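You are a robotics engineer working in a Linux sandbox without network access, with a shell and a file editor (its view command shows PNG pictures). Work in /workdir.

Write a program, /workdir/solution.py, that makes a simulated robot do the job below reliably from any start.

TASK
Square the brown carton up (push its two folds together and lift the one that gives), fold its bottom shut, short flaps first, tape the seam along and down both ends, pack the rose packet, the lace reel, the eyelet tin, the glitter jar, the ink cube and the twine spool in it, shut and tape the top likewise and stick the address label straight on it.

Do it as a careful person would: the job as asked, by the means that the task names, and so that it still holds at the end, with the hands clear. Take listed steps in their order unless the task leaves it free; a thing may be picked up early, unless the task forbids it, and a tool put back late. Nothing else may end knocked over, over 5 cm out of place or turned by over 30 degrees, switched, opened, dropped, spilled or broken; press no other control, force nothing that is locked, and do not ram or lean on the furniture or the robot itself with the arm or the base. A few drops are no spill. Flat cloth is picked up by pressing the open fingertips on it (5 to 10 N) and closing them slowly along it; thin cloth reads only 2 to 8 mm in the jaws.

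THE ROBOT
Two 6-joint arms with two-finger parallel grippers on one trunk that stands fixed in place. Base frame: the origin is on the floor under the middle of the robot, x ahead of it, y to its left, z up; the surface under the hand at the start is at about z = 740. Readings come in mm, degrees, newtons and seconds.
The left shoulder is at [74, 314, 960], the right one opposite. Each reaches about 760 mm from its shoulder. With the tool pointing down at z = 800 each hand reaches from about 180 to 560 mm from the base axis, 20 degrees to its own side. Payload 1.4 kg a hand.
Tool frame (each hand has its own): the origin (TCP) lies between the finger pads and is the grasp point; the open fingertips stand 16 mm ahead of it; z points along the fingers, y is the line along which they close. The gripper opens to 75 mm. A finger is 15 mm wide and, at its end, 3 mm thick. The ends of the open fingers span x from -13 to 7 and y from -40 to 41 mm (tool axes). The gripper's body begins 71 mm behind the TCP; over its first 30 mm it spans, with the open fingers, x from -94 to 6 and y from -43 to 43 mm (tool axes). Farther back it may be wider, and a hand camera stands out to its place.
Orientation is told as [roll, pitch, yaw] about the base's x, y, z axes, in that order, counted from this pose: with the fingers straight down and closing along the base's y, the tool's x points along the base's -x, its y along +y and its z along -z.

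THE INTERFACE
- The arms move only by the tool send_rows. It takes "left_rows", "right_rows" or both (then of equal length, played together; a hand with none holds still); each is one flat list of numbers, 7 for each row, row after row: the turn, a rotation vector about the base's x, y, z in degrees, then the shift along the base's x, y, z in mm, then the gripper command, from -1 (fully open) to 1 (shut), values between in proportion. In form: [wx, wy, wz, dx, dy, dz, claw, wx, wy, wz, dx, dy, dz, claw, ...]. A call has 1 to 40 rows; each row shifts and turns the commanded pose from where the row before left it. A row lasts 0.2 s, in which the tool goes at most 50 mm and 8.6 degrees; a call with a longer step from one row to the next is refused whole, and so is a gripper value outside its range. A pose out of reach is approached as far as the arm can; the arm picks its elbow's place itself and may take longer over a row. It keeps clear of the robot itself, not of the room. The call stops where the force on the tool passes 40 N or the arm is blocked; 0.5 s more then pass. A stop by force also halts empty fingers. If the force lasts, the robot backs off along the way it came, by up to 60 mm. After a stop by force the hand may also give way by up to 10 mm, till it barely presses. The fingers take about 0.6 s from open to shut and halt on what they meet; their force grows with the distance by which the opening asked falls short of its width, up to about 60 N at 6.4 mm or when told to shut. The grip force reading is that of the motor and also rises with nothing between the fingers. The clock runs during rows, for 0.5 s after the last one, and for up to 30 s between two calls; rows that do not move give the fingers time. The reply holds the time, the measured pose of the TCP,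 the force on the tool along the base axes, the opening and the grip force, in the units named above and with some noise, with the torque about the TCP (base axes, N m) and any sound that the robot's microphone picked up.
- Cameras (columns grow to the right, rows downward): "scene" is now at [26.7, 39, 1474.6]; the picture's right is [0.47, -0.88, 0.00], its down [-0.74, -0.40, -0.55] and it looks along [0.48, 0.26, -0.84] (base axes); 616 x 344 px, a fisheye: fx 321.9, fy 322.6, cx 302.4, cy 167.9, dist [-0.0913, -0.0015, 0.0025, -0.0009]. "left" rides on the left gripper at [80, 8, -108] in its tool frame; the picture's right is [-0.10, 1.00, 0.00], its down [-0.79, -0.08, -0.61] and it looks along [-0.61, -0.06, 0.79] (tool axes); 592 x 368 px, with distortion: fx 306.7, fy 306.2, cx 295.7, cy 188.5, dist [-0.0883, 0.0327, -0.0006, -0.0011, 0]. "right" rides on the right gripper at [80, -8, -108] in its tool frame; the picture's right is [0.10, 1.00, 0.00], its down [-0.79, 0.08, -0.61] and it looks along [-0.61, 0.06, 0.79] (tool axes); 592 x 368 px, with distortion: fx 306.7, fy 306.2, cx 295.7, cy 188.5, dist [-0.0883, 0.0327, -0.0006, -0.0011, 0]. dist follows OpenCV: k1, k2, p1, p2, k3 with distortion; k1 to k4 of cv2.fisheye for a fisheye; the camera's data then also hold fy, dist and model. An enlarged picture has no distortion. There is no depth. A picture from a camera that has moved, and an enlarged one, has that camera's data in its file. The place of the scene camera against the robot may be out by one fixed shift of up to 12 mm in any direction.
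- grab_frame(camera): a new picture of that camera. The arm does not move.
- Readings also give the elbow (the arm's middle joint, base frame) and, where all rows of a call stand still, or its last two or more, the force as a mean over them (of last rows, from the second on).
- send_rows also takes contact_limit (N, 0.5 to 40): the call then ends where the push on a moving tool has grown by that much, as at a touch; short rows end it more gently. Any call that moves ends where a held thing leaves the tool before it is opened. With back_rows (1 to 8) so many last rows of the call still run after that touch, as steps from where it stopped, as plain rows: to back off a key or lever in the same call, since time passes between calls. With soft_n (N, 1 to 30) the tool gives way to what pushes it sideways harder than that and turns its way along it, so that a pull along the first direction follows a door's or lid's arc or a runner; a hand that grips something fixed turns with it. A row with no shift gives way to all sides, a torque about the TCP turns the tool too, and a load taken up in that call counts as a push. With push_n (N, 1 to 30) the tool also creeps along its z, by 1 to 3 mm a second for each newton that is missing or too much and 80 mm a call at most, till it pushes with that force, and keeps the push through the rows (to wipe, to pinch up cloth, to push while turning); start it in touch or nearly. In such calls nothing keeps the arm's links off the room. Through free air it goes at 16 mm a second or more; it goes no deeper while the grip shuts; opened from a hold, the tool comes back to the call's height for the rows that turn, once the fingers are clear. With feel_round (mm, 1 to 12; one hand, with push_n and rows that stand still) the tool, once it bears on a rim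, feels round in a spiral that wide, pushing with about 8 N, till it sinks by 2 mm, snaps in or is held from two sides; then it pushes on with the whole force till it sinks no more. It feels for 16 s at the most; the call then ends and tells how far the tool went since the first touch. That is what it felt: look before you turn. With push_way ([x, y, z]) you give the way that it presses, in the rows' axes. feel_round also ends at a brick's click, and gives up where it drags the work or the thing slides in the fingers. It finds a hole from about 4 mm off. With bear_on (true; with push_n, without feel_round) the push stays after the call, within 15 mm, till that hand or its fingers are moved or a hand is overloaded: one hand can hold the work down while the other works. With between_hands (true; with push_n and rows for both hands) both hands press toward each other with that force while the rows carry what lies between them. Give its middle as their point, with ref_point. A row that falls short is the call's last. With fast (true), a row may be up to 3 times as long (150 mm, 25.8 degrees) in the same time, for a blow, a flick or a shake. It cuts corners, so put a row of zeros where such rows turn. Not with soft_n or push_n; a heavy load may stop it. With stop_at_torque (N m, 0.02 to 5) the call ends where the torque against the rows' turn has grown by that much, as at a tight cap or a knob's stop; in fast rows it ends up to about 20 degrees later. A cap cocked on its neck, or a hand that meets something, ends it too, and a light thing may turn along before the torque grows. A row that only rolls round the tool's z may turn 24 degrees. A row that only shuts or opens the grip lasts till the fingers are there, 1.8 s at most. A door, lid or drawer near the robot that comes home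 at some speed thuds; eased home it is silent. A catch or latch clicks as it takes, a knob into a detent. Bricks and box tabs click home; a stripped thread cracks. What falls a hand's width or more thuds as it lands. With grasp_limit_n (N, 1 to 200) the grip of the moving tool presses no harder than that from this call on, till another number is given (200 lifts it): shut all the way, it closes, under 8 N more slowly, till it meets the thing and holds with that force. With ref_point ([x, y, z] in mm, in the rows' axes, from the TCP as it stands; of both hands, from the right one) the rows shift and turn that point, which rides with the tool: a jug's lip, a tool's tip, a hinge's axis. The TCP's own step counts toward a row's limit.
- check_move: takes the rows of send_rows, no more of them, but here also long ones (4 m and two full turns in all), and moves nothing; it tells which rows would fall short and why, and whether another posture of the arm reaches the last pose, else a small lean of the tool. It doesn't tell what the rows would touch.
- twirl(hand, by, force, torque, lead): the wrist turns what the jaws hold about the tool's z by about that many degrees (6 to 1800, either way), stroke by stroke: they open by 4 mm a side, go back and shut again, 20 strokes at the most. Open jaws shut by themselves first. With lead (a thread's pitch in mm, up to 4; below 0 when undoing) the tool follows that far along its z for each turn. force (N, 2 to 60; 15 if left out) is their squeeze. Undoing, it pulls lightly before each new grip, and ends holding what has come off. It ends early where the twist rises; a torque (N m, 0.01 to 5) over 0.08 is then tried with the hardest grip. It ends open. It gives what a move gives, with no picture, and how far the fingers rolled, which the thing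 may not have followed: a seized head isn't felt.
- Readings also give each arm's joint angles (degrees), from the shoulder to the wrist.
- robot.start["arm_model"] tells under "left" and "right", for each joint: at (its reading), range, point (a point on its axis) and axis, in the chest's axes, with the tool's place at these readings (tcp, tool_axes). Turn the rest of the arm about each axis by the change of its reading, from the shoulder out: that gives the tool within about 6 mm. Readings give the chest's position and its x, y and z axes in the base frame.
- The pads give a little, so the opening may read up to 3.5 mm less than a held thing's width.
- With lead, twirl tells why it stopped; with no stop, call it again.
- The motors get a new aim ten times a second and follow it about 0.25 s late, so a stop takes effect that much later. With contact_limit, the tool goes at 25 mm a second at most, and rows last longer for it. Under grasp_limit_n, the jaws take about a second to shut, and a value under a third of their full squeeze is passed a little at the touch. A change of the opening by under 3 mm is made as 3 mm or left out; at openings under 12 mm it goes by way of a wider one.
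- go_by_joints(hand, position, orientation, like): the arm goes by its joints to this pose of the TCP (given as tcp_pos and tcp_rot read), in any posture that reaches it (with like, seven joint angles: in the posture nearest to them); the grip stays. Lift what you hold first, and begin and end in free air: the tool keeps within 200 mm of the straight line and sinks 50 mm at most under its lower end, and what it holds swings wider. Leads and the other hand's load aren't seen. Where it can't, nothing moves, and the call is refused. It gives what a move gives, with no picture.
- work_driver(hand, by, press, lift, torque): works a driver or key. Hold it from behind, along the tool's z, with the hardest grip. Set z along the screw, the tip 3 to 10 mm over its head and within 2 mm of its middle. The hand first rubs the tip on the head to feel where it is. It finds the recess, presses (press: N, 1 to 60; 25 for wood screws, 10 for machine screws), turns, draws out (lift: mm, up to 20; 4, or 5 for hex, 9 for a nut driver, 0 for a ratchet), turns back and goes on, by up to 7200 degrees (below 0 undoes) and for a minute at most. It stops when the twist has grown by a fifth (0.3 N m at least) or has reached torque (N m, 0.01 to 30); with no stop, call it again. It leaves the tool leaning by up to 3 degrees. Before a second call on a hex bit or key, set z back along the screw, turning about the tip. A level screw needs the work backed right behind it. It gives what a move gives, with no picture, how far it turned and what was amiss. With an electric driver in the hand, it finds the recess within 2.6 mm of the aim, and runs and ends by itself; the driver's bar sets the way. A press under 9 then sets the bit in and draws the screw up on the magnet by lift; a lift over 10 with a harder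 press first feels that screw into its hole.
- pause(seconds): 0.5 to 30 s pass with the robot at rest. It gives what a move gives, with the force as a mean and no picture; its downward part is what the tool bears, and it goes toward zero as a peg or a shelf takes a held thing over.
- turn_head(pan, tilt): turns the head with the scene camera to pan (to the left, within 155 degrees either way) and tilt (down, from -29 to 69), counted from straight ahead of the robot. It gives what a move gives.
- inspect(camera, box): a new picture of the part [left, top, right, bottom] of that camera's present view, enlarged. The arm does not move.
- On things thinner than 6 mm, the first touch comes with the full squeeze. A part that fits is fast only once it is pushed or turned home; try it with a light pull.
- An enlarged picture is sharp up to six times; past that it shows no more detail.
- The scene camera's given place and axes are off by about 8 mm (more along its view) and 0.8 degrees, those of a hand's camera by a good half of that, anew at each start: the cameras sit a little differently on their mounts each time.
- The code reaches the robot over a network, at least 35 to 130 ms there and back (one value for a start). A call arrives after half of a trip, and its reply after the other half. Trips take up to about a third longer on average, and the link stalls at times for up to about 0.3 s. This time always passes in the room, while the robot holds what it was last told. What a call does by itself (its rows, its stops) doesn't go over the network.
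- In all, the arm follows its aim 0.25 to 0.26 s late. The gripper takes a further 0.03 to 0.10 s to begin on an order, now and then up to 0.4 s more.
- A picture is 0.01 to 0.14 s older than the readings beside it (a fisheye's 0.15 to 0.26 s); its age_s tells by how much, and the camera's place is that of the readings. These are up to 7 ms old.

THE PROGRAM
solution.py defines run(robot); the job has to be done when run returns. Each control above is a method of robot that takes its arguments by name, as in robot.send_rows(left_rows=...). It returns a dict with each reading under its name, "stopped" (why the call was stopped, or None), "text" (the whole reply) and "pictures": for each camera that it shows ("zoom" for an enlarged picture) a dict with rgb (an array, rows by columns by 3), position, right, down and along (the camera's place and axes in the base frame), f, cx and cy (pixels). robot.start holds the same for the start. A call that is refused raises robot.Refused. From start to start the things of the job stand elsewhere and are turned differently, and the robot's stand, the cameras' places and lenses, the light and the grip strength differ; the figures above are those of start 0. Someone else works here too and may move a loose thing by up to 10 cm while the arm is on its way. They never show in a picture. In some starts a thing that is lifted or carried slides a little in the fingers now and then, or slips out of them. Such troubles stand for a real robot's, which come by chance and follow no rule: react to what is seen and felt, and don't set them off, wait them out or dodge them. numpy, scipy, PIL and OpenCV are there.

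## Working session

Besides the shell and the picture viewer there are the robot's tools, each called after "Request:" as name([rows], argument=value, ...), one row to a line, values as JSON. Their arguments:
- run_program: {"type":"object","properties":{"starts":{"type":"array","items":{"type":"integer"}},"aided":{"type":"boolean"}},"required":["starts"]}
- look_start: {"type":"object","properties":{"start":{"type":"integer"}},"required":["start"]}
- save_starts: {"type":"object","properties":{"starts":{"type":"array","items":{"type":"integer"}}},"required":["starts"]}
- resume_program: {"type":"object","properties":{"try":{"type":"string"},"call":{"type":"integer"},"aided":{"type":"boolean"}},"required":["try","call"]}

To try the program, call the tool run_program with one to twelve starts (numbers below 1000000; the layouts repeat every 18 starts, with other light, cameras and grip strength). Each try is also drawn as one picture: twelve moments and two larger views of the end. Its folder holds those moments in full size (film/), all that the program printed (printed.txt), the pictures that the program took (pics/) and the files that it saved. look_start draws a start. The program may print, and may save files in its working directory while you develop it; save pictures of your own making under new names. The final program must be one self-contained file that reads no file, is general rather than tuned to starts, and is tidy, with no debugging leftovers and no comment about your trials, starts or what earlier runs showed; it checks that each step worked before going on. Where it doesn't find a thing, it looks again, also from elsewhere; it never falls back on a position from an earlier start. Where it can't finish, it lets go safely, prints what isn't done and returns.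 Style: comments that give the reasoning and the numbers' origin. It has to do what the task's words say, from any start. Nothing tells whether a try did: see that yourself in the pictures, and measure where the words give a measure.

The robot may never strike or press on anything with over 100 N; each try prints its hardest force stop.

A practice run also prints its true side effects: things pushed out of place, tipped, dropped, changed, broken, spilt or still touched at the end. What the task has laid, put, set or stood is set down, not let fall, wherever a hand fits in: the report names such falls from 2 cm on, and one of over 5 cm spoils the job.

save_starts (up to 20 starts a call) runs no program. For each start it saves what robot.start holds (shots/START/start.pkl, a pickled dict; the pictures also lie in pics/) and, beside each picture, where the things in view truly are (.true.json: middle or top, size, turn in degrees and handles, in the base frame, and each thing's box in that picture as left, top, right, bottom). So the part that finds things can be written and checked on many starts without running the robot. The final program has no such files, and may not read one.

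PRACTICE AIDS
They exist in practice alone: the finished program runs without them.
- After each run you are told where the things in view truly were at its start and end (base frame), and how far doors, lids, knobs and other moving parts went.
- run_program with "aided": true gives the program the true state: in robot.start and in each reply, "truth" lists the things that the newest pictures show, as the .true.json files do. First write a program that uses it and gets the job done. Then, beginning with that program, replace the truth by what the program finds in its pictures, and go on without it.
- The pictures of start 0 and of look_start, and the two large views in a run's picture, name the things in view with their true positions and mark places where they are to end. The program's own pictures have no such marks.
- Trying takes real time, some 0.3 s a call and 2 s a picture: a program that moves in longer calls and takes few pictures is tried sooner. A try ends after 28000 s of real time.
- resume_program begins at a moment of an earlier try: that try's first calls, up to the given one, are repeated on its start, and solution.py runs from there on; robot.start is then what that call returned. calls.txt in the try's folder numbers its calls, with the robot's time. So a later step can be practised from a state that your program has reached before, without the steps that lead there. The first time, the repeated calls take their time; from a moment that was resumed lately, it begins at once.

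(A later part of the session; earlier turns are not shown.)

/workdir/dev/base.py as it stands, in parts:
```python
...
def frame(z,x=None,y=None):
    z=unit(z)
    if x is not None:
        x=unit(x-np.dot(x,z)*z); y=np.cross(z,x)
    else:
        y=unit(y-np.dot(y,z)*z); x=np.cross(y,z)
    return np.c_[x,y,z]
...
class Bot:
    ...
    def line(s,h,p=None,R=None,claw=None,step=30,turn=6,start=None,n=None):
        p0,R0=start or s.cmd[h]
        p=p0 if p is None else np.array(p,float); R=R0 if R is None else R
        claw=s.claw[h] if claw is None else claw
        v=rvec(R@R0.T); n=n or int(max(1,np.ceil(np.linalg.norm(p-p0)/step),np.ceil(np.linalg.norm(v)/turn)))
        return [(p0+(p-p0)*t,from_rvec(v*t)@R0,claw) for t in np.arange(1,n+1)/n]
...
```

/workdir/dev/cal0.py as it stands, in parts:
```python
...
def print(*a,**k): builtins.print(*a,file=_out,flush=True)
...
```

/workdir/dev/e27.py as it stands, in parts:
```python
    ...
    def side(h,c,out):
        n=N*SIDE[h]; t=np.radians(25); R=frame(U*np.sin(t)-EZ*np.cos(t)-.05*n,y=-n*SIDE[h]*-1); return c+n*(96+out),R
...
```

```bash
mkdir -p /workdir/src /workdir/dev2; cd /workdir/src
cat > 01_head.py <<'E'
"""Erects a flat carton, tapes its bottom, packs six things, tapes its top and labels it.

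Units are mm, degrees and newtons, in the robot's base frame.  The program has four layers:
the arms (kinematics and an error model), the rig (moves, with collision checks), the eyes
(models fitted to pictures, which also calibrate arms and cameras) and the job's steps.
"""
import cv2
import numpy as np
from scipy.spatial.transform import Rotation

EX, EY, EZ = np.eye(3)
ZERO = np.zeros(3)
TABLE = 740.0


class Trouble(Exception):
    """A step did not work out; the message says what was seen or felt."""


# ------------------------------------------------------------------------------- geometry

def vec(*values):
    return np.array(values, float)


def norm(v):
    return np.linalg.norm(v, axis=-1)


def unit(v):
    return v / norm(v)[..., None]


def spin(turn_vector):
    """Rotation matrix (or matrices) for a rotation vector in degrees."""
    return Rotation.from_rotvec(np.radians(turn_vector)).as_matrix()


def turn(axis, degrees):
    return spin(np.multiply.outer(degrees, axis))


def turn_between(start, end):
    """Rotation vector, in degrees, that takes one set of axes to another."""
    return np.degrees(Rotation.from_matrix(end @ start.T).as_rotvec())


def sin(degrees):
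    return np.sin(np.radians(degrees))


def cos(degrees):
    return np.cos(np.radians(degrees))


def heading(yaw):
    return vec(cos(yaw), sin(yaw), 0)


def yaw_of(v):
    return float(np.degrees(np.arctan2(v[1], v[0])))


def wrap(degrees, period=360):
    return (degrees + period / 2) % period - period / 2


def at_height(point, z):
    return vec(point[0], point[1], z)


def tool_axes(along, camera_side):
    """Tool axes with the fingers along one direction and the camera toward another."""
    z = unit(along)
    x = unit(camera_side - (camera_side @ z) * z)
    return np.c_[x, np.cross(z, x), z]


def leaning(toward, lean, camera_side=None):
    """Fingers that point down and, by `lean`, toward a level direction; camera underneath."""
    along = toward * sin(lean) - EZ * cos(lean)
    return tool_axes(along, -toward if camera_side is None else camera_side)


class Place:
    """A frame on the table: u along a thing, v to the left of that, z the height as it is."""

    def __init__(self, centre, yaw):
        self.centre, self.yaw = at_height(centre, 0), float(yaw)
        self.u, self.v = heading(yaw), heading(yaw + 90)
        self.axes = np.c_[self.u, self.v, EZ]

    def __call__(self, u, v, z):
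        return self.centre + self.axes @ vec(u, v, z)

    def off(self, other):
        """Distance and turn to another place."""
        return norm(other.centre - self.centre), abs(wrap(other.yaw - self.yaw))


class Block:
    """A box in space: something to keep clear of, or a plate of the carton."""

    def __init__(self, centre, axes, half):
        self.centre, self.axes, self.half = centre, axes, np.asarray(half, float)

    def distance(self, points):
        beyond = np.abs((points - self.centre) @ self.axes) - self.half
        return norm(np.maximum(beyond, 0)) + np.minimum(beyond.max(-1), 0)

    def entry(self, origin, rays):
        """How far along each ray from `origin` the box begins; infinite for a miss."""
        start = (origin - self.centre) @ self.axes
        slope = 1 / (rays @ self.axes + 1e-12)
        a, b = (-self.half - start) * slope, (self.half - start) * slope
        near, far = np.minimum(a, b).max(-1), np.maximum(a, b).min(-1)
        return np.where((near <= far) & (near > 0), near, np.inf)
E
cat > 02_arm.py <<'E'


# ----------------------------------------------------------------------------------- arms

# The left arm as robot.start["arm_model"] gives it, at the joint angles REFERENCE: a point
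# on each joint's axis, then the middle between the fingertips.  The right arm mirrors it.
REFERENCE = vec(0, 0, 90, 0, 90, 0)
JOINT_POINTS = vec((60, 300, 919), (80, 300, 960), (80, 300, 1224), (325, 300, 1284),
                   (399, 300, 1284), (434, 300, 1284), (581.3, 300, 1240))
TOOL_AT_REFERENCE = vec((0, 0, 1), (0, 1, 0), (-1, 0, 0))
LOWEST, HIGHEST = vec(-148, -88, 2, -88, 2, -118), vec(173, 118, 175, 88, 178, 118)
TIP_AHEAD = 16.0                      # of the TCP; all aims here are for the fingertips
FULL_OPEN = 75.0
PARKED = vec(-65, 0, 85, 80, 90, 0)   # swung outward, off the scene camera's view of the work

# Degrees per N m.  GIVE is how far a joint's reading yields to a load (measured by pressing
# on the table); SAG is the bending beyond the reading, a first guess for the calibration.
GIVE = vec(0.1, 0.1, 0.15, 2.6, 3.8, 5.0)
SAG = vec(0.04, 0.04, 0.14, 0.45, 0.4, 0.4)
LINK_MASSES = (1.47, 0.98, 0.47, 0.4, 0.8)     # kg, upper arm to gripper


class Aim:
    """Where a hand is to rest, and the force and torque that it exerts there."""

    def __init__(self, tip, axes, force=ZERO, torque=ZERO):
        self.tip, self.axes, self.force, self.torque = tip, axes, force, torque

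    def pushing(self, force, point=None):
        """The same aim with one more force, exerted at `point` or else at the tips."""
        lever = ZERO if point is None else (point - self.tip) / 1000
        return Aim(self.tip, self.axes, self.force + force, self.torque + np.cross(lever, force))

    def shifted(self, shift):
        return Aim(self.tip + shift, self.axes, self.force, self.torque)

    def back(self, distance):
        return Aim(self.tip - distance * self.axes[:, 2], self.axes)

    def slack(self):
        return Aim(self.tip, self.axes)

    def toward(self, other, share):
        def mix(a, b):
            return a + share * (b - a)
        axes = spin(share * turn_between(self.axes, other.axes)) @ self.axes
        return Aim(mix(self.tip, other.tip), axes, mix(self.force, other.force),
                   mix(self.torque, other.torque))


def finger_offset(axes, which):
    """From the middle between the open fingertips to the tip on the tool's +y or -y side."""
    return axes @ vec(-3, 39 * which, 0)


def finger_aim(point, axes, which):
    return Aim(point - finger_offset(axes, which), axes)


class Arm:
    """One arm.  True joint angles are the readings plus offsets plus bending under load."""

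    def __init__(self, name, side):
        self.name, self.side = name, side
        self.points = JOINT_POINTS * vec(1, side, 1)
        self.pivots = vec((0, 0, -side), EY, EY, EY, (0, 0, side), (-side, 0, 0))
        self.offsets, self.sag = np.zeros(6), SAG.copy()
        self.reading = None           # joint angles as last read
        self.told = None              # TCP and axes as last commanded
        self.aim = None
        self.trim = np.zeros(6)       # added to commands against joint friction
        self.jaws = FULL_OPEN         # opening asked for
        self.width = FULL_OPEN        # opening as read
        self.cargo = np.zeros((0, 4))  # balls round what it carries: tool x, y, z and radius

    def chain(self, joints):
        """Fingertip, tool axes, joint points and joint axes, for one posture or many."""
        joints = np.asarray(joints) - REFERENCE
        axes = np.broadcast_to(np.eye(3), joints.shape[:-1] + (3, 3))
        point = np.broadcast_to(self.points[0], joints.shape[:-1] + (3,))
        points, pivots = [], []
        for i in range(6):
            points.append(point)
            pivots.append(axes @ self.pivots[i])
            axes = axes @ turn(self.pivots[i], joints[..., i])
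            point = point + axes @ (self.points[i + 1] - self.points[i])
        return point, axes @ TOOL_AT_REFERENCE, np.stack(points, -2), np.stack(pivots, -2)

    def solve(self, tip, axes):
        """Joint angles for a pose, and the degrees left to the nearest limit of reach."""
        wrist = tip - axes @ vec(44, 0, 182.3) - at_height(self.points[0], 960)
        swing = yaw_of(wrist)
        along = turn(EZ, -swing) @ axes[:, 2]
        sideways = np.degrees(np.arcsin(np.clip(along[1], -1, 1)))
        dip = (np.degrees(np.arctan2(-along[2], along[0])) + 90) % 360 - 90
        out, up = np.hypot(*wrist[:2]) - 20 - 74 * cos(dip), wrist[2] + 74 * sin(dip)
        upper, fore = 264.0, np.hypot(245, 60)
        bend = np.arccos(np.clip((out**2 + up**2 - upper**2 - fore**2) / (2 * upper * fore), -1, 1))
        shoulder = np.degrees(np.arctan2(out, up)
                              - np.arctan2(fore * np.sin(bend), upper + fore * np.cos(bend)))
        elbow = np.degrees(bend + np.arctan2(60, 245))
        rest = (turn(EZ, swing) @ turn(EY, dip) @ turn(EZ, sideways)).T @ axes @ TOOL_AT_REFERENCE.T
        roll = np.degrees(np.arctan2(rest[2, 1], rest[1, 1]))
        joints = vec(-self.side * swing, shoulder, elbow, dip - shoulder - elbow + 90,
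                     90 + self.side * sideways, -self.side * roll)
        stretch_left = (upper + fore - np.hypot(out, up)) / 2
        return joints, min((joints - LOWEST).min(), (HIGHEST - joints).min(), stretch_left)

    def torques(self, joints, aim=None):
        """Joint torques (N m) from the arm's own weight, and from what the hand exerts."""
        tip, axes, points, pivots = self.chain(joints)
        middles = [(points[i] + points[i + 1]) / 2 for i in (1, 2, 3)]
        middles += [0.3 * points[4] + 0.7 * points[5], tip - axes @ vec(35, 0, 116)]
        weight = np.zeros((6, 3))
        for i, (mass, middle) in enumerate(zip(LINK_MASSES, middles)):
            weight[:i + 2] += np.cross(middle - points[:i + 2], -9.81 * mass * EZ) / 1000
        exerted = ZERO if aim is None else np.cross(tip - points, aim.force) / 1000 + aim.torque
        return (pivots * weight).sum(1), (pivots * exerted).sum(1)

    def error(self, joints, aim=None):
        """True joint angles less their readings."""
        weight, exerted = self.torques(joints, aim)
        return self.offsets + self.sag * (weight - exerted)

    def command(self, joints, aim):
        """What to ask of the soft joints so that they truly rest at `joints` under a load."""
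        return joints - self.error(joints, aim) + GIVE * self.torques(joints, aim)[1] + self.trim

    @property
    def joints(self):
        return self.reading + self.error(self.reading, self.aim)

    @property
    def pose(self):
        return Aim(*self.chain(self.joints)[:2])

    @property
    def lag(self):
        """How far the fingertips stand from their aim."""
        return self.pose.tip - self.aim.tip

    def balls(self, joints, width=None):
        """Centres and radii of balls that cover the arm from the elbow on, with its cargo."""
        tip, axes, points, _ = self.chain(joints)
        half = (self.width if width is None else width) / 2
        hand = [(80, 8 * self.side, -124, 22), (35, 0, -124, 16), (-44, 0, -122, 38)]
        for s in (-1, 1):
            hand += [(-5, s * (half + 2), -8, 10), (-14, s * (half + 7), -35, 20),
                     (-18, s * (half + 8), -65, 23), (-62, s * (half + 8), -68, 23),
                     (-18, s * 22, -88, 25), (-70, s * 22, -88, 25)]
        hand = np.r_[vec(*hand), self.cargo]
        elbow, wrist = points[..., 2:3, :], points[..., 3:4, :]
        forearm = elbow + vec(0, 0.35, 0.7)[:, None] * (wrist - elbow)
        in_hand = tip[..., None, :] + hand[:, :3] @ np.swapaxes(axes, -1, -2)
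        return (np.concatenate([forearm, points[..., 3:, :], in_hand], -2),
                np.r_[52, 48, 46, 42, 32, 38, hand[:, 3]])

    def body_gap(self, joints):
        """Room to the robot's own base plate, mast and shoulder, as check_move reckons it."""
        tip, axes, points, _ = self.chain(joints)
        hand = vec((-44, 0, -126), (80, 8 * self.side, -124), (-90, 0, -76), (0, 0, 0),
                   (-44, 43, -86), (-44, -43, -86))
        centres = np.concatenate([points[..., 2:4, :].mean(-2, keepdims=True), points[..., 3:, :],
                                  tip[..., None, :] + hand @ np.swapaxes(axes, -1, -2)], -2)
        x, y, z = np.moveaxis(centres, -1, 0)
        plate = (np.hypot(np.maximum(x - 174, 0), np.maximum(z - 853, 0))
                 + np.minimum(np.maximum(x - 174, z - 853), 0))
        mast = np.hypot(x + 35, y) - 32
        shoulder = np.hypot(np.hypot(x - 60, y - 300 * self.side), np.maximum(z - 980, 0)) - 66
        radii = vec(49, 33, 19, 37, 35, 16, 13, 18, 28, 28)
        return (np.minimum(np.minimum(plate, mast), shoulder) - radii).min(-1)

    def room(self, *aims):
        """The least that any of the aims leaves to a joint's limit (degrees) or the body (mm)."""
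        least = np.inf
        for aim in aims:
            joints, margin = self.solve(aim.tip, aim.axes)
            if margin > 0:
                asked = self.command(joints, aim) - self.trim
                margin = min(margin, (asked - LOWEST).min(), (HIGHEST - asked).min(),
                             self.body_gap(asked) - 5)
            least = min(least, margin)
        return least
E
cat > 03_rig.py <<'E'


# ---------------------------------------------------------------------------------- moves

ROW_SHIFT, ROW_TURN = 45.0, 8.0       # just inside what one row of send_rows may do
CLUTTER = TABLE + 70                  # nothing that lies on the table is taller than this


class Rig:
    """Moves the two arms to aims in the true frame, and keeps track of what they were told."""

    def __init__(self, robot):
        self.robot = robot
        self.left, self.right = self.arms = Arm("left", 1), Arm("right", -1)
        self.obstacles = {}           # name: list of Blocks that travel keeps clear of
        self.sounds = []
        self.read(robot.start)
        for arm in self.arms:
            self.forget_aim(arm)

    def read(self, reply):
        for arm in self.arms:
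            arm.reading = np.delete(np.array(reply[arm.name + "_joint angles"], float), 2)
            arm.width = reply[arm.name + "_gripper_width"]
        self.sounds += [line for line in reply.get("text", "").splitlines() if "heard" in line]
        self.reply = reply
        return reply

    def forget_aim(self, arm):
        """After a stop the robot goes on from where the hand is, and so must we."""
        roll_pitch_yaw = self.reply[arm.name + "_tcp_rot"]
        axes = Rotation.from_euler("xyz", roll_pitch_yaw, degrees=True).as_matrix() * vec(-1, 1, -1)
        arm.told = vec(*self.reply[arm.name + "_tcp_pos"]), axes
        arm.aim, arm.trim = None, np.zeros(6)
        arm.aim = arm.pose

    def heard(self, word):
        return sum(line.count(word) for line in self.sounds)

    def send(self, commands, **options):
        """Plays joint commands, one a row, for one arm or both; False if the robot stopped."""
        poses = {}
        for arm, joints in commands.items():
            tips, axes = arm.chain(np.array(joints))[:2]
            poses[arm] = [arm.told] + list(zip(tips - TIP_AHEAD * axes[..., 2], axes))
        rows = {arm: [] for arm in commands}
        for i in range(len(joints)):
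            steps = {arm: np.r_[turn_between(p[i][1], p[i + 1][1]), p[i + 1][0] - p[i][0]]
                     for arm, p in poses.items()}
            parts = 1 + int(max(max(norm(s[:3]) / ROW_TURN, norm(s[3:]) / ROW_SHIFT)
                                for s in steps.values()))
            for arm, step in steps.items():
                rows[arm] += [np.r_[step / parts, 1 - 2 * arm.jaws / FULL_OPEN]] * parts
        for first in range(0, len(rows[arm]), 40):
            lists = {arm.name + "_rows": np.round(r[first:first + 40], 4).ravel().tolist()
                     for arm, r in rows.items()}
            reply = self.read(self.robot.send_rows(**lists, **options))
            if reply["stopped"] or "out of reach" in reply["text"]:
                for arm in commands:
                    self.forget_aim(arm)
                return False
        for arm in commands:
            arm.told = poses[arm][-1]
        return True

    def follow(self, paths, step=10, rest=0, may_stop=False, **options):
        """Takes hands in straight lines through lists of aims, in time with each other."""
        commands = {arm: [] for arm in paths}
        for i in range(max(map(len, paths.values()))):
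            legs = {arm: (([arm.aim] + path)[min(i, len(path))], path[min(i, len(path) - 1)])
                    for arm, path in paths.items()}
            count = 1 + int(max(max(norm(b.tip - a.tip), 3 * norm(turn_between(a.axes, b.axes)),
                                    2 * norm(b.force - a.force)) for a, b in legs.values()) / step)
            for arm, (start, end) in legs.items():
                for k in range(1, count + 1):
                    aim = start.toward(end, k / count)
                    joints, margin = arm.solve(aim.tip, aim.axes)
                    if margin < -1:
                        raise Trouble(f"the {arm.name} hand cannot reach {aim.tip.round()}")
                    commands[arm].append(np.clip(arm.command(joints, aim), LOWEST + 0.5, HIGHEST - 0.5))
        for arm, path in paths.items():
            arm.aim = path[-1]
            commands[arm] += commands[arm][-1:] * rest
        arrived = self.send(commands, **options)
        if not arrived and not may_stop:
            raise Trouble(f"a move was cut short ({self.reply['stopped'] or 'out of reach'})")
        return arrived

    def move(self, arm, *aims, **options):
        return self.follow({arm: list(aims)}, **options)

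    def shift(self, arm, shift, **options):
        return self.move(arm, arm.aim.shifted(shift), **options)

    def settle(self, *arms, within=0.7):
        """Joint friction leaves a free hand a few mm off its aim: nudge the joints until not."""
        for _ in range(4):
            off = [arm for arm in arms if norm(arm.lag) > within]
            if not off:
                return
            for arm in off:
                missing = arm.solve(arm.aim.tip, arm.aim.axes)[0] - arm.joints
                arm.trim = np.clip(arm.trim + 0.8 * missing, -3, 3)
            self.follow({arm: [arm.aim] for arm in off})

    def grip(self, arm, opening, force=200):
        """Sets the jaws and waits for them; returns the opening as read."""
        arm.jaws = opening
        self.move(arm, arm.aim, rest=5, grasp_limit_n=force)
        return arm.width

    def wait(self, seconds):
        self.read(self.robot.pause(seconds=seconds))

    def gap(self, arm, joints, width=None, floor=CLUTTER, ignore=()):
        """Room between an arm, in one posture or many, and everything that it must not touch."""
        centres, radii = arm.balls(joints, width)
        other = self.right if arm is self.left else self.left
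        others, other_radii = other.balls(other.joints)
        room = (norm(centres[..., None, :] - others) - other_radii).min(-1)
        room = np.minimum(room, centres[..., 2] - floor)
        for name, blocks in self.obstacles.items():
            for block in blocks if name not in ignore else ():
                room = np.minimum(room, block.distance(centres))
        return np.minimum((room - radii).min(-1), arm.body_gap(joints))

    def route(self, arm, start, end, width):
        """The shortest of some paths in joint space, direct or by way of one or two postures."""
        def passable(a, b):
            # An end of the path may lie close to the work; the margin grows away from it.
            postures = np.linspace(a, b, 3 + int(norm((b - a) * weights) / 3))
            allowed = [room + norm((postures - e) * weights) / 3 - 1 for e, room in ends]
            return (self.gap(arm, postures, width) > np.minimum(np.minimum(*allowed), 12)).all()

        weights = vec(1, 1, 1, 0.5, 0.5, 0.3)
        ends = [(e, self.gap(arm, e, width)) for e in (start, end)]
        if passable(start, end):
            return [start, end]
        random = np.random.default_rng(0)
        ways = start + random.random((900, 1)) * (end - start)
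        ways += random.normal(size=(900, 6)) * random.uniform(3, 40, (900, 1))
        ways = np.clip(ways, LOWEST + 8, HIGHEST - 8)
        ways = ways[self.gap(arm, ways, width) > 15]
        detour = norm((ways - start) * weights) + norm((ways - end) * weights)
        outs, ins = [], []
        for way in ways[np.argsort(detour)][:200]:
            leaves, arrives = passable(start, way), passable(way, end)
            if leaves and arrives:
                return [start, way, end]
            outs += [way] * int(leaves)
            ins += [way] * int(arrives)
        for a in outs[:15]:
            for b in ins[:15]:
                if passable(a, b):
                    return [start, a, b, end]
        raise Trouble(f"the {arm.name} arm finds no free way")

    def travel(self, arm, aim, opening=None):
        """Swings an arm through free air to an aim, setting the jaws on the way."""
        end, margin = arm.solve(aim.tip, aim.axes)
        if margin < 0:
            raise Trouble(f"the {arm.name} hand cannot reach {aim.tip.round()}")
        start, before = arm.joints, arm.aim
        corners = self.route(arm, start, end, max(arm.width, opening or 0))
        postures = []
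        for a, b in zip(corners, corners[1:]):
            tips, axes = arm.chain(np.linspace(a, b, 9))[:2]
            swing = max(norm(turn_between(axes[i], axes[i + 1])) for i in range(8))
            count = 1 + int(8 * max(norm(np.diff(tips, axis=0)).max() / 38, swing / 7))
            postures += list(np.linspace(a, b, count + 1)[1:])
        arm.jaws = arm.jaws if opening is None else opening
        arm.aim, arm.trim = aim, np.zeros(6)
        commands = [np.clip(arm.command(joints, before.toward(aim, (i + 1) / len(postures))),
                            LOWEST + 0.5, HIGHEST - 0.5) for i, joints in enumerate(postures)]
        if not self.send({arm: commands}):
            raise Trouble(f"the {arm.name} arm was stopped on its way")

    def park(self, *arms):
        for arm in arms or self.arms:
            if np.abs(arm.joints - PARKED).max() > 5:
                self.travel(arm, Aim(*arm.chain(PARKED)[:2]))
E
cd /workdir; python3 - <<'E'
import pickle,numpy as np,sys,time
exec(''.join(open('src/'+f).read() for f in ('01_head.py','02_arm.py','03_rig.py')))
sys.path.insert(0,'dev'); import base
s=pickle.load(open('shots/1/start.pkl','rb')); print(list(s.keys())); print({k:v for k,v in s['pictures']['left'].items() if k!='rgb'}); print(s['left_joint angles'],s['left_tcp_rot'],s['left_tcp_pos'])
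class R: start=s
r=Rig(R)
for a in r.arms:
    t,ax=a.chain(a.reading)[:2]; print(t-16*ax[:,2]-a.told[0],turn_between(ax,a.told[1]),a.solve(t,ax)[0]-a.reading, a.torques(a.reading)[0])
    t0=time.time(); print(r.gap(a,a.reading),r.route(a,a.joints,PARKED,75),time.time()-t0)
E
```

```text
['stopped', 'text', 'clock', 'left_tcp_pos', 'left_tcp_rot', 'left_wrist_force', 'left_wrist_torque', 'left_gripper_width', 'left_grasp_force', 'left_joint angles', 'left_elbow', 'right_tcp_pos', 'right_tcp_rot', 'right_wrist_force', 'right_wrist_torque', 'right_gripper_width', 'right_grasp_force', 'right_joint angles', 'right_elbow', 'chest position', 'chest axes', 'head pan, tilt', 'pictures', 'arm_model']
{'position': array([ 238.1,  242.6, 1095.3]), 'right': array([ 0.1,  1. , -0. ]), 'down': array([ 0.8, -0.1,  0.6]), 'along': array([ 0.6, -0.1, -0.8]), 'f': 306.7, 'cx': 295.7, 'cy': 188.5, 'fy': 306.2, 'dist': array([-0.1,  0. , -0. , -0. ,  0. ]), 'model': 'radial', 'age_s': 0.019}
[12.2, 7.8, 0.0, 94.6, 77.5, 90.0, 12.0] [0.0, 0.0, -0.2] [317.3, 235.1, 987.3]
[ 0.2 -0.1 -0.1] [ 0.   0.1 -0. ] [ 0.  0.  0. -0.  0.  0.] [ 0.   6.5  5.3 -0.1  0.  -0. ]
136.81948745375183 [array([12.2,  8.1, 95.3, 77.5, 90. , 12. ]), array([-65.,   0.,  85.,  80.,  90.,   0.])] 0.005230426788330078
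[-0.2 -0.3 -0.4] [ 0.  -0.1 -0. ] [ 0. -0.  0. -0.  0.  0.] [ 0.   8.9  5.3 -0.1  0.   0. ]
129.8565141578697 [array([35.8, 24.7, 80.7, 75.8, 90.1, 35.7]), array([-65.,   0.,  85.,  80.,  90.,   0.])] 0.004540681838989258
```

```bash
cd /workdir; python3 - <<'E'
import pickle,cv2,numpy as np
L=pickle.load(open('runs/004_start0/log.pkl','rb'))
print([(i,l['cam'],l['pic']['rgb'].shape[:2],round(l['pic']['f'])) for i,l in enumerate(L)])
a=[l['pic']['rgb'] for l in L if l['cam']=='scene']
h=[l['pic']['rgb'] for l in L if l['cam']!='scene']
im=np.zeros((736,616+592,3),np.uint8); im[:616,:616]=a[1]; im[:368,616:]=h[2]; im[368:,616:]=h[20][:368]
cv2.imwrite('/tmp/a.png',im[...,::-1])
np.set_printoptions(precision=6); print(L[0]['pic']['along'],L[5]['pic']['along'],L[5]['pic']['position'])
E
```

```text
[(0, 'scene', (344, 616), 322), (1, 'scene', (616, 616), 935), (2, 'scene', (616, 616), 846), (3, 'scene', (616, 616), 1226), (4, 'scene', (616, 616), 1157), (5, 'scene', (616, 616), 913), (6, 'scene', (616, 616), 822), (7, 'left', (368, 592), 307), (8, 'left', (368, 592), 307), (9, 'left', (368, 592), 307), (10, 'left', (368, 592), 307), (11, 'left', (368, 592), 307), (12, 'left', (368, 592), 307), (13, 'left', (368, 592), 307), (14, 'left', (368, 592), 307), (15, 'left', (368, 592), 307), (16, 'left', (368, 592), 307), (17, 'left', (368, 592), 307), (18, 'left', (368, 592), 307), (19, 'left', (368, 592), 307), (20, 'left', (368, 592), 307), (21, 'right', (368, 592), 307), (22, 'right', (368, 592), 307), (23, 'right', (368, 592), 307), (24, 'right', (368, 592), 307), (25, 'right', (368, 592), 307), (26, 'right', (368, 592), 307), (27, 'right', (368, 592), 307), (28, 'right', (368, 592), 307), (29, 'right', (368, 592), 307), (30, 'right', (368, 592), 307), (31, 'right', (368, 592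), 307), (32, 'right', (368, 592), 307), (33, 'right', (368, 592), 307), (34, 'right', (368, 592), 307), (35, 'right', (368, 592), 307), (36, 'right', (373, 592), 676), (37, 'scene', (344, 616), 322), (38, 'scene', (616, 616), 2298), (39, 'scene', (616, 616), 2298), (40, 'scene', (616, 616), 2298)]
[ 0.5731  0.0009 -0.8195] [ 0.5731  0.0009 -0.8195] [3.8900e+01 1.0000e-01 1.4772e+03]
```

View /tmp/a.png

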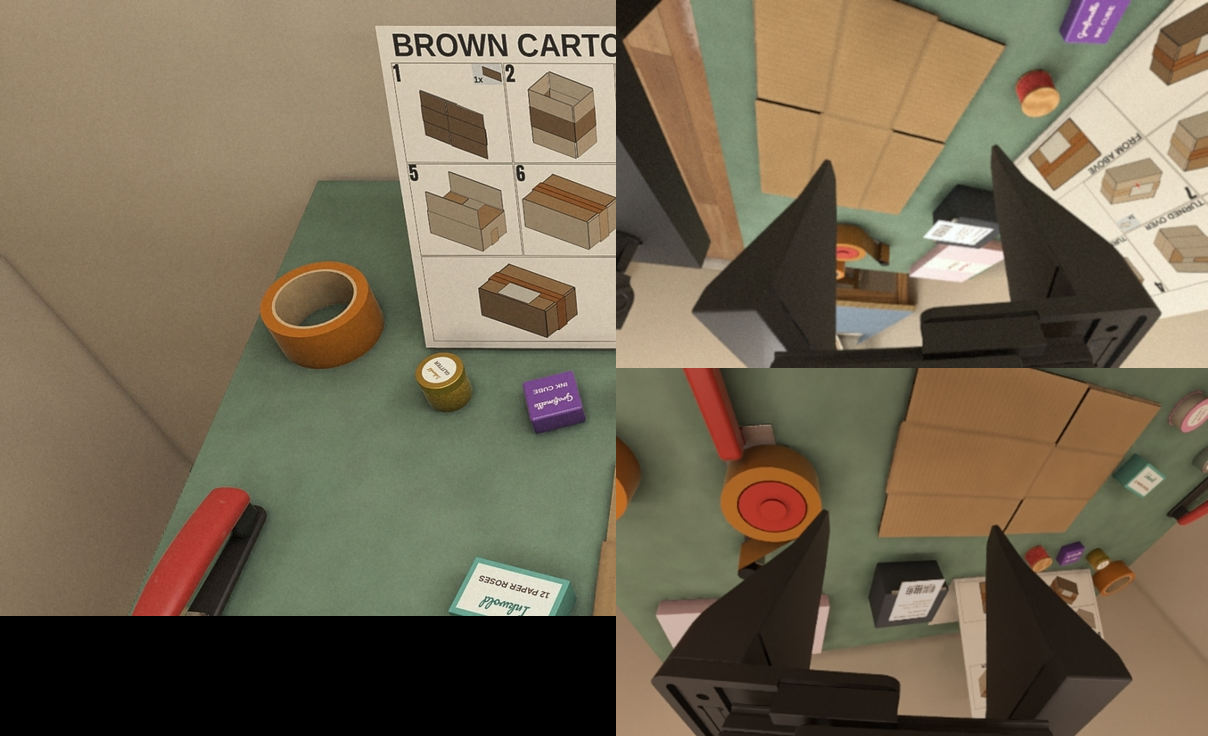

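```bash
cd /workdir/src
python3 - <<'E'
s=open('03_rig.py').read()
s=s.replace('''        for arm in self.arms:
            arm.reading = np.delete(np.array(reply[arm.name + "_joint angles"], float), 2)
            arm.width = reply[arm.name + "_gripper_width"]
''','''        """Takes in a reply.  Joint angles come from the TCP's pose, which is read more finely."""
        for arm in self.arms:
            point, axes = read_pose(reply, arm)
            arm.reading = arm.solve(point + TIP_AHEAD * axes[:, 2], axes)[0]
            arm.width = reply[arm.name + "_gripper_width"]
''')
s=s.replace('''        roll_pitch_yaw = self.reply[arm.name + "_tcp_rot"]
        axes = Rotation.from_euler("xyz", roll_pitch_yaw, degrees=True).as_matrix() * vec(-1, 1, -1)
        arm.told = vec(*self.reply[arm.name + "_tcp_pos"]), axes
''','''        arm.told = read_pose(self.reply, arm)
''')
s=s.replace('''class Rig:''','''def read_pose(reply, arm):
    turned = Rotation.from_euler("xyz", reply[arm.name + "_tcp_rot"], degrees=True)
    return vec(*reply[arm.name + "_tcp_pos"]), turned.as_matrix() * vec(-1, 1, -1)


class Rig:''')
open('03_rig.py','w').write(s)
E
cat > 04_view.py <<'E'


# ------------------------------------------------------------------------------- pictures

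def sample(image, pixels):
    flat = np.clip(pixels.reshape(-1, 2), -9999, 9999).astype(np.float32)
    padded = np.resize(flat, (1 + len(flat) // 1000, 1000, 2))       # remap wants a small grid
    values = cv2.remap(image, padded, None, cv2.INTER_LINEAR, borderMode=cv2.BORDER_REPLICATE)
    return values.reshape(-1, *image.shape[2:])[:len(flat)].reshape(pixels.shape[:-1] + image.shape[2:])


def tint(rgb):
    """Colour free of brightness: the logarithms of red to green and of green to blue."""
    logs = np.log(rgb.astype(np.float32) + 4)
    return logs[..., :2] - logs[..., 1:]


def fit(residuals, values, spreads, scale, start=None, rounds=3):
    """Robust Gauss-Newton.  Values are drawn to `start` (or zero) as their spreads allow."""
    start = np.zeros(len(values)) if start is None else start
    for _ in range(rounds):
        r = residuals(values)
        slopes = np.array([(residuals(values + 1e-3 * nudge) - r) / 1e-3
                           for nudge in np.diag(spreads)]).T
        weights = 1 / (1 + (r / scale)**2)**2 / scale**2
        values = values - spreads * np.linalg.solve(
            slopes.T @ (slopes * weights[:, None]) + np.eye(len(values)),
            slopes.T @ (weights * r) + (values - start) / spreads)
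    return values


class View:
    """A picture with its camera's lens and pose (axes: right, down, along)."""

    def __init__(self, picture):
        self.rgb = np.asarray(picture["rgb"])
        self.position = vec(*picture["position"])
        u, _, v = np.linalg.svd(np.c_[picture["right"], picture["down"], picture["along"]])
        self.axes = u @ v
        self.focal = vec(picture["f"], picture.get("fy", picture["f"]))
        self.middle = vec(picture["cx"], picture["cy"])
        self.fisheye = picture.get("model") == "fisheye"
        self.bends = np.array(picture.get("dist", [0] * 5), float)
        self.size = vec(*self.rgb.shape[1::-1])

    def moved(self, rotation, shift):
        """The same picture after the camera's pose has been put through a rigid motion."""
        view = copy.copy(self)
        view.position, view.axes = rotation @ self.position + shift, rotation @ self.axes
        return view

    def pixels(self, points):
        local = (points - self.position) @ self.axes
        depth = np.maximum(local[..., 2], 0.4 * norm(local))   # keeps far-out points off the picture
        x, y, k = local[..., 0] / depth, local[..., 1] / depth, self.bends
        r2 = x * x + y * y
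        if self.fisheye:
            t = np.arctan(np.sqrt(r2))
            gain = t * np.polyval([k[3], k[2], k[1], k[0], 1], t * t) / (np.sqrt(r2) + 1e-12)
            x, y = x * gain, y * gain
        else:
            gain = np.polyval([k[4], k[1], k[0], 1], r2)
            x, y = (x * gain + 2 * k[2] * x * y + k[3] * (r2 + 2 * x * x),
                    y * gain + 2 * k[3] * x * y + k[2] * (r2 + 2 * y * y))
        return np.stack([x, y], -1) * self.focal + self.middle

    def rays(self, pixels):
        points = ((np.asarray(pixels, float) - self.middle) / self.focal).reshape(-1, 1, 2)
        if self.fisheye:
            points = cv2.fisheye.undistortPoints(points, np.eye(3), self.bends)
        elif self.bends.any():
            points = cv2.undistortPointsIter(points, np.eye(3), self.bends, None, None, (3, 20, 1e-7))
        return unit(np.c_[points.reshape(-1, 2), np.ones(len(points))] @ self.axes.T)

    def shows(self, points, border=5):
        pixels = self.pixels(points)
        ahead = unit(points - self.position) @ self.axes[:, 2] > 0.45
        return ahead & ((pixels > border) & (pixels < self.size - 1 - border)).all(-1)
E
cat > 05_carton.py <<'E'


# ----------------------------------------------------------------------------- the carton

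# Measured in pictures: inner length and width, the board, the walls' heights and the flaps.
LENGTH, WIDTH, BOARD = 240.0, 170.0, 3.5
LONG_WALL, SHORT_WALL, FLAP = 101.0, 94.0, 86.5
FLAP_SLIT = 3.0                       # each flap ends this far short of the corners


class Carton:
    """The carton as twelve plates.

    Lying, its place is the middle of the wall that it lies on, with u from the left fold to
    the right one and the bottom flaps at -v.  Standing, its place is its middle, u along it.
    `corner` is the angle between the walls at the left fold, `short` and `long` are how far
    the upper flaps are folded in; the lower ones are open or shut.
    """

    def __init__(self, place, lying=False, corner=90.0, shut_below=False, short=(0, 0), long=(0, 0)):
        self.place, self.lying, self.corner, self.shut_below = place, lying, corner, shut_below
        self.short, self.long = tuple(short), tuple(long)

    def but(self, **changes):
        other = copy.copy(self)
        vars(other).update(changes)
        return other

    @property
    def middle(self):
        """Height of the middle of the standing carton's walls."""
        return TABLE + LONG_WALL / 2 + (BOARD / 2 if self.shut_below else FLAP)

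    @property
    def rim(self):
        """Height of the hinges of the upper long flaps."""
        return self.middle + LONG_WALL / 2

    @property
    def top(self):
        return self.rim + BOARD / 2

    def plates(self):
        u, v = self.place.u, self.place.v
        if self.lying:
            tube, side = -v, u * cos(self.corner) + EZ * sin(self.corner)
            first = self.place(-LENGTH / 2, 0, TABLE + BOARD)
        else:
            tube, side = EZ, u * cos(self.corner) + v * sin(self.corner)
            first = self.place(0, 0, self.middle) - u * LENGTH / 2 - side * WIDTH / 2
        corners = first + np.cumsum([ZERO, u * LENGTH, side * WIDTH, -u * LENGTH], 0)
        plates = []
        for i, folded in enumerate((self.long[0], self.short[1], self.long[1], self.short[0])):
            edge = corners[(i + 1) % 4] - corners[i]
            along, height = unit(edge), (LONG_WALL, SHORT_WALL)[i % 2]
            outward = np.cross(along, tube)
            centre = corners[i] + edge / 2 + outward * BOARD / 2
            plates.append(Block(centre, np.c_[along, tube, outward], (norm(edge) / 2, height / 2, BOARD / 2)))
            for end, angle in ((1, folded), (-1, 90 * self.shut_below)):
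                way = end * tube * cos(angle) - outward * sin(angle)
                plates.append(Block(centre + end * tube * height / 2 + way * FLAP / 2,
                                    np.c_[along, way, np.cross(along, way)],
                                    (norm(edge) / 2 - FLAP_SLIT, FLAP / 2, BOARD / 2)))
        return plates
E
sed -i 's/^import cv2$/import copy\n\nimport cv2/' 01_head.py
cat > /workdir/dev2/lib.py <<'E'
import glob,pickle,json,sys,time,os
exec(''.join(open(f).read() for f in sorted(glob.glob('/workdir/src/[0-9]*.py'))))
np.set_printoptions(precision=1,suppress=True,linewidth=190)
def save(im,name='/tmp/a.png'): cv2.imwrite(name,np.ascontiguousarray(im[...,::-1]))
def mont(ims,cols,w=None):
    if w: ims=[cv2.resize(i,(w,int(i.shape[0]*w/i.shape[1])),interpolation=cv2.INTER_AREA if w<i.shape[1] else cv2.INTER_CUBIC) for i in ims]
    H=max(i.shape[0] for i in ims);W=max(i.shape[1] for i in ims)
    M=np.zeros((H*((len(ims)+cols-1)//cols),W*cols,3),np.uint8)
    for k,i in enumerate(ims): M[k//cols*H:k//cols*H+i.shape[0],k%cols*W:k%cols*W+i.shape[1]]=i if i.ndim==3 else i[...,None]
    save(M)
def dots(im,px,col=(255,0,255),k=1,r=1):
    for u in px: cv2.circle(im,(int((u[0]+.5)*k*16-8),int((u[1]+.5)*k*16-8)),r*16,col,-1,cv2.LINE_AA,4)
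    return im
def text(im,s):
    im=im.copy(); cv2.putText(im,s,(4,18),0,.55,(255,255,0),2); return im
E
cd /workdir; python3 - <<'E'
exec(open('dev2/lib.py').read())
L=pickle.load(open('runs/004_start0/log.pkl','rb'))
ims=[]
for i in (38,39,40): ims.append(L[i]['pic']['rgb'])
for i,(x,y) in ((9,(120,60)),(22,(200,20)),(14,(150,20))): ims.append(L[i]['pic']['rgb'][y:y+160,x:x+160])
mont(ims,3,480)
E
```

```text
(no output)
```

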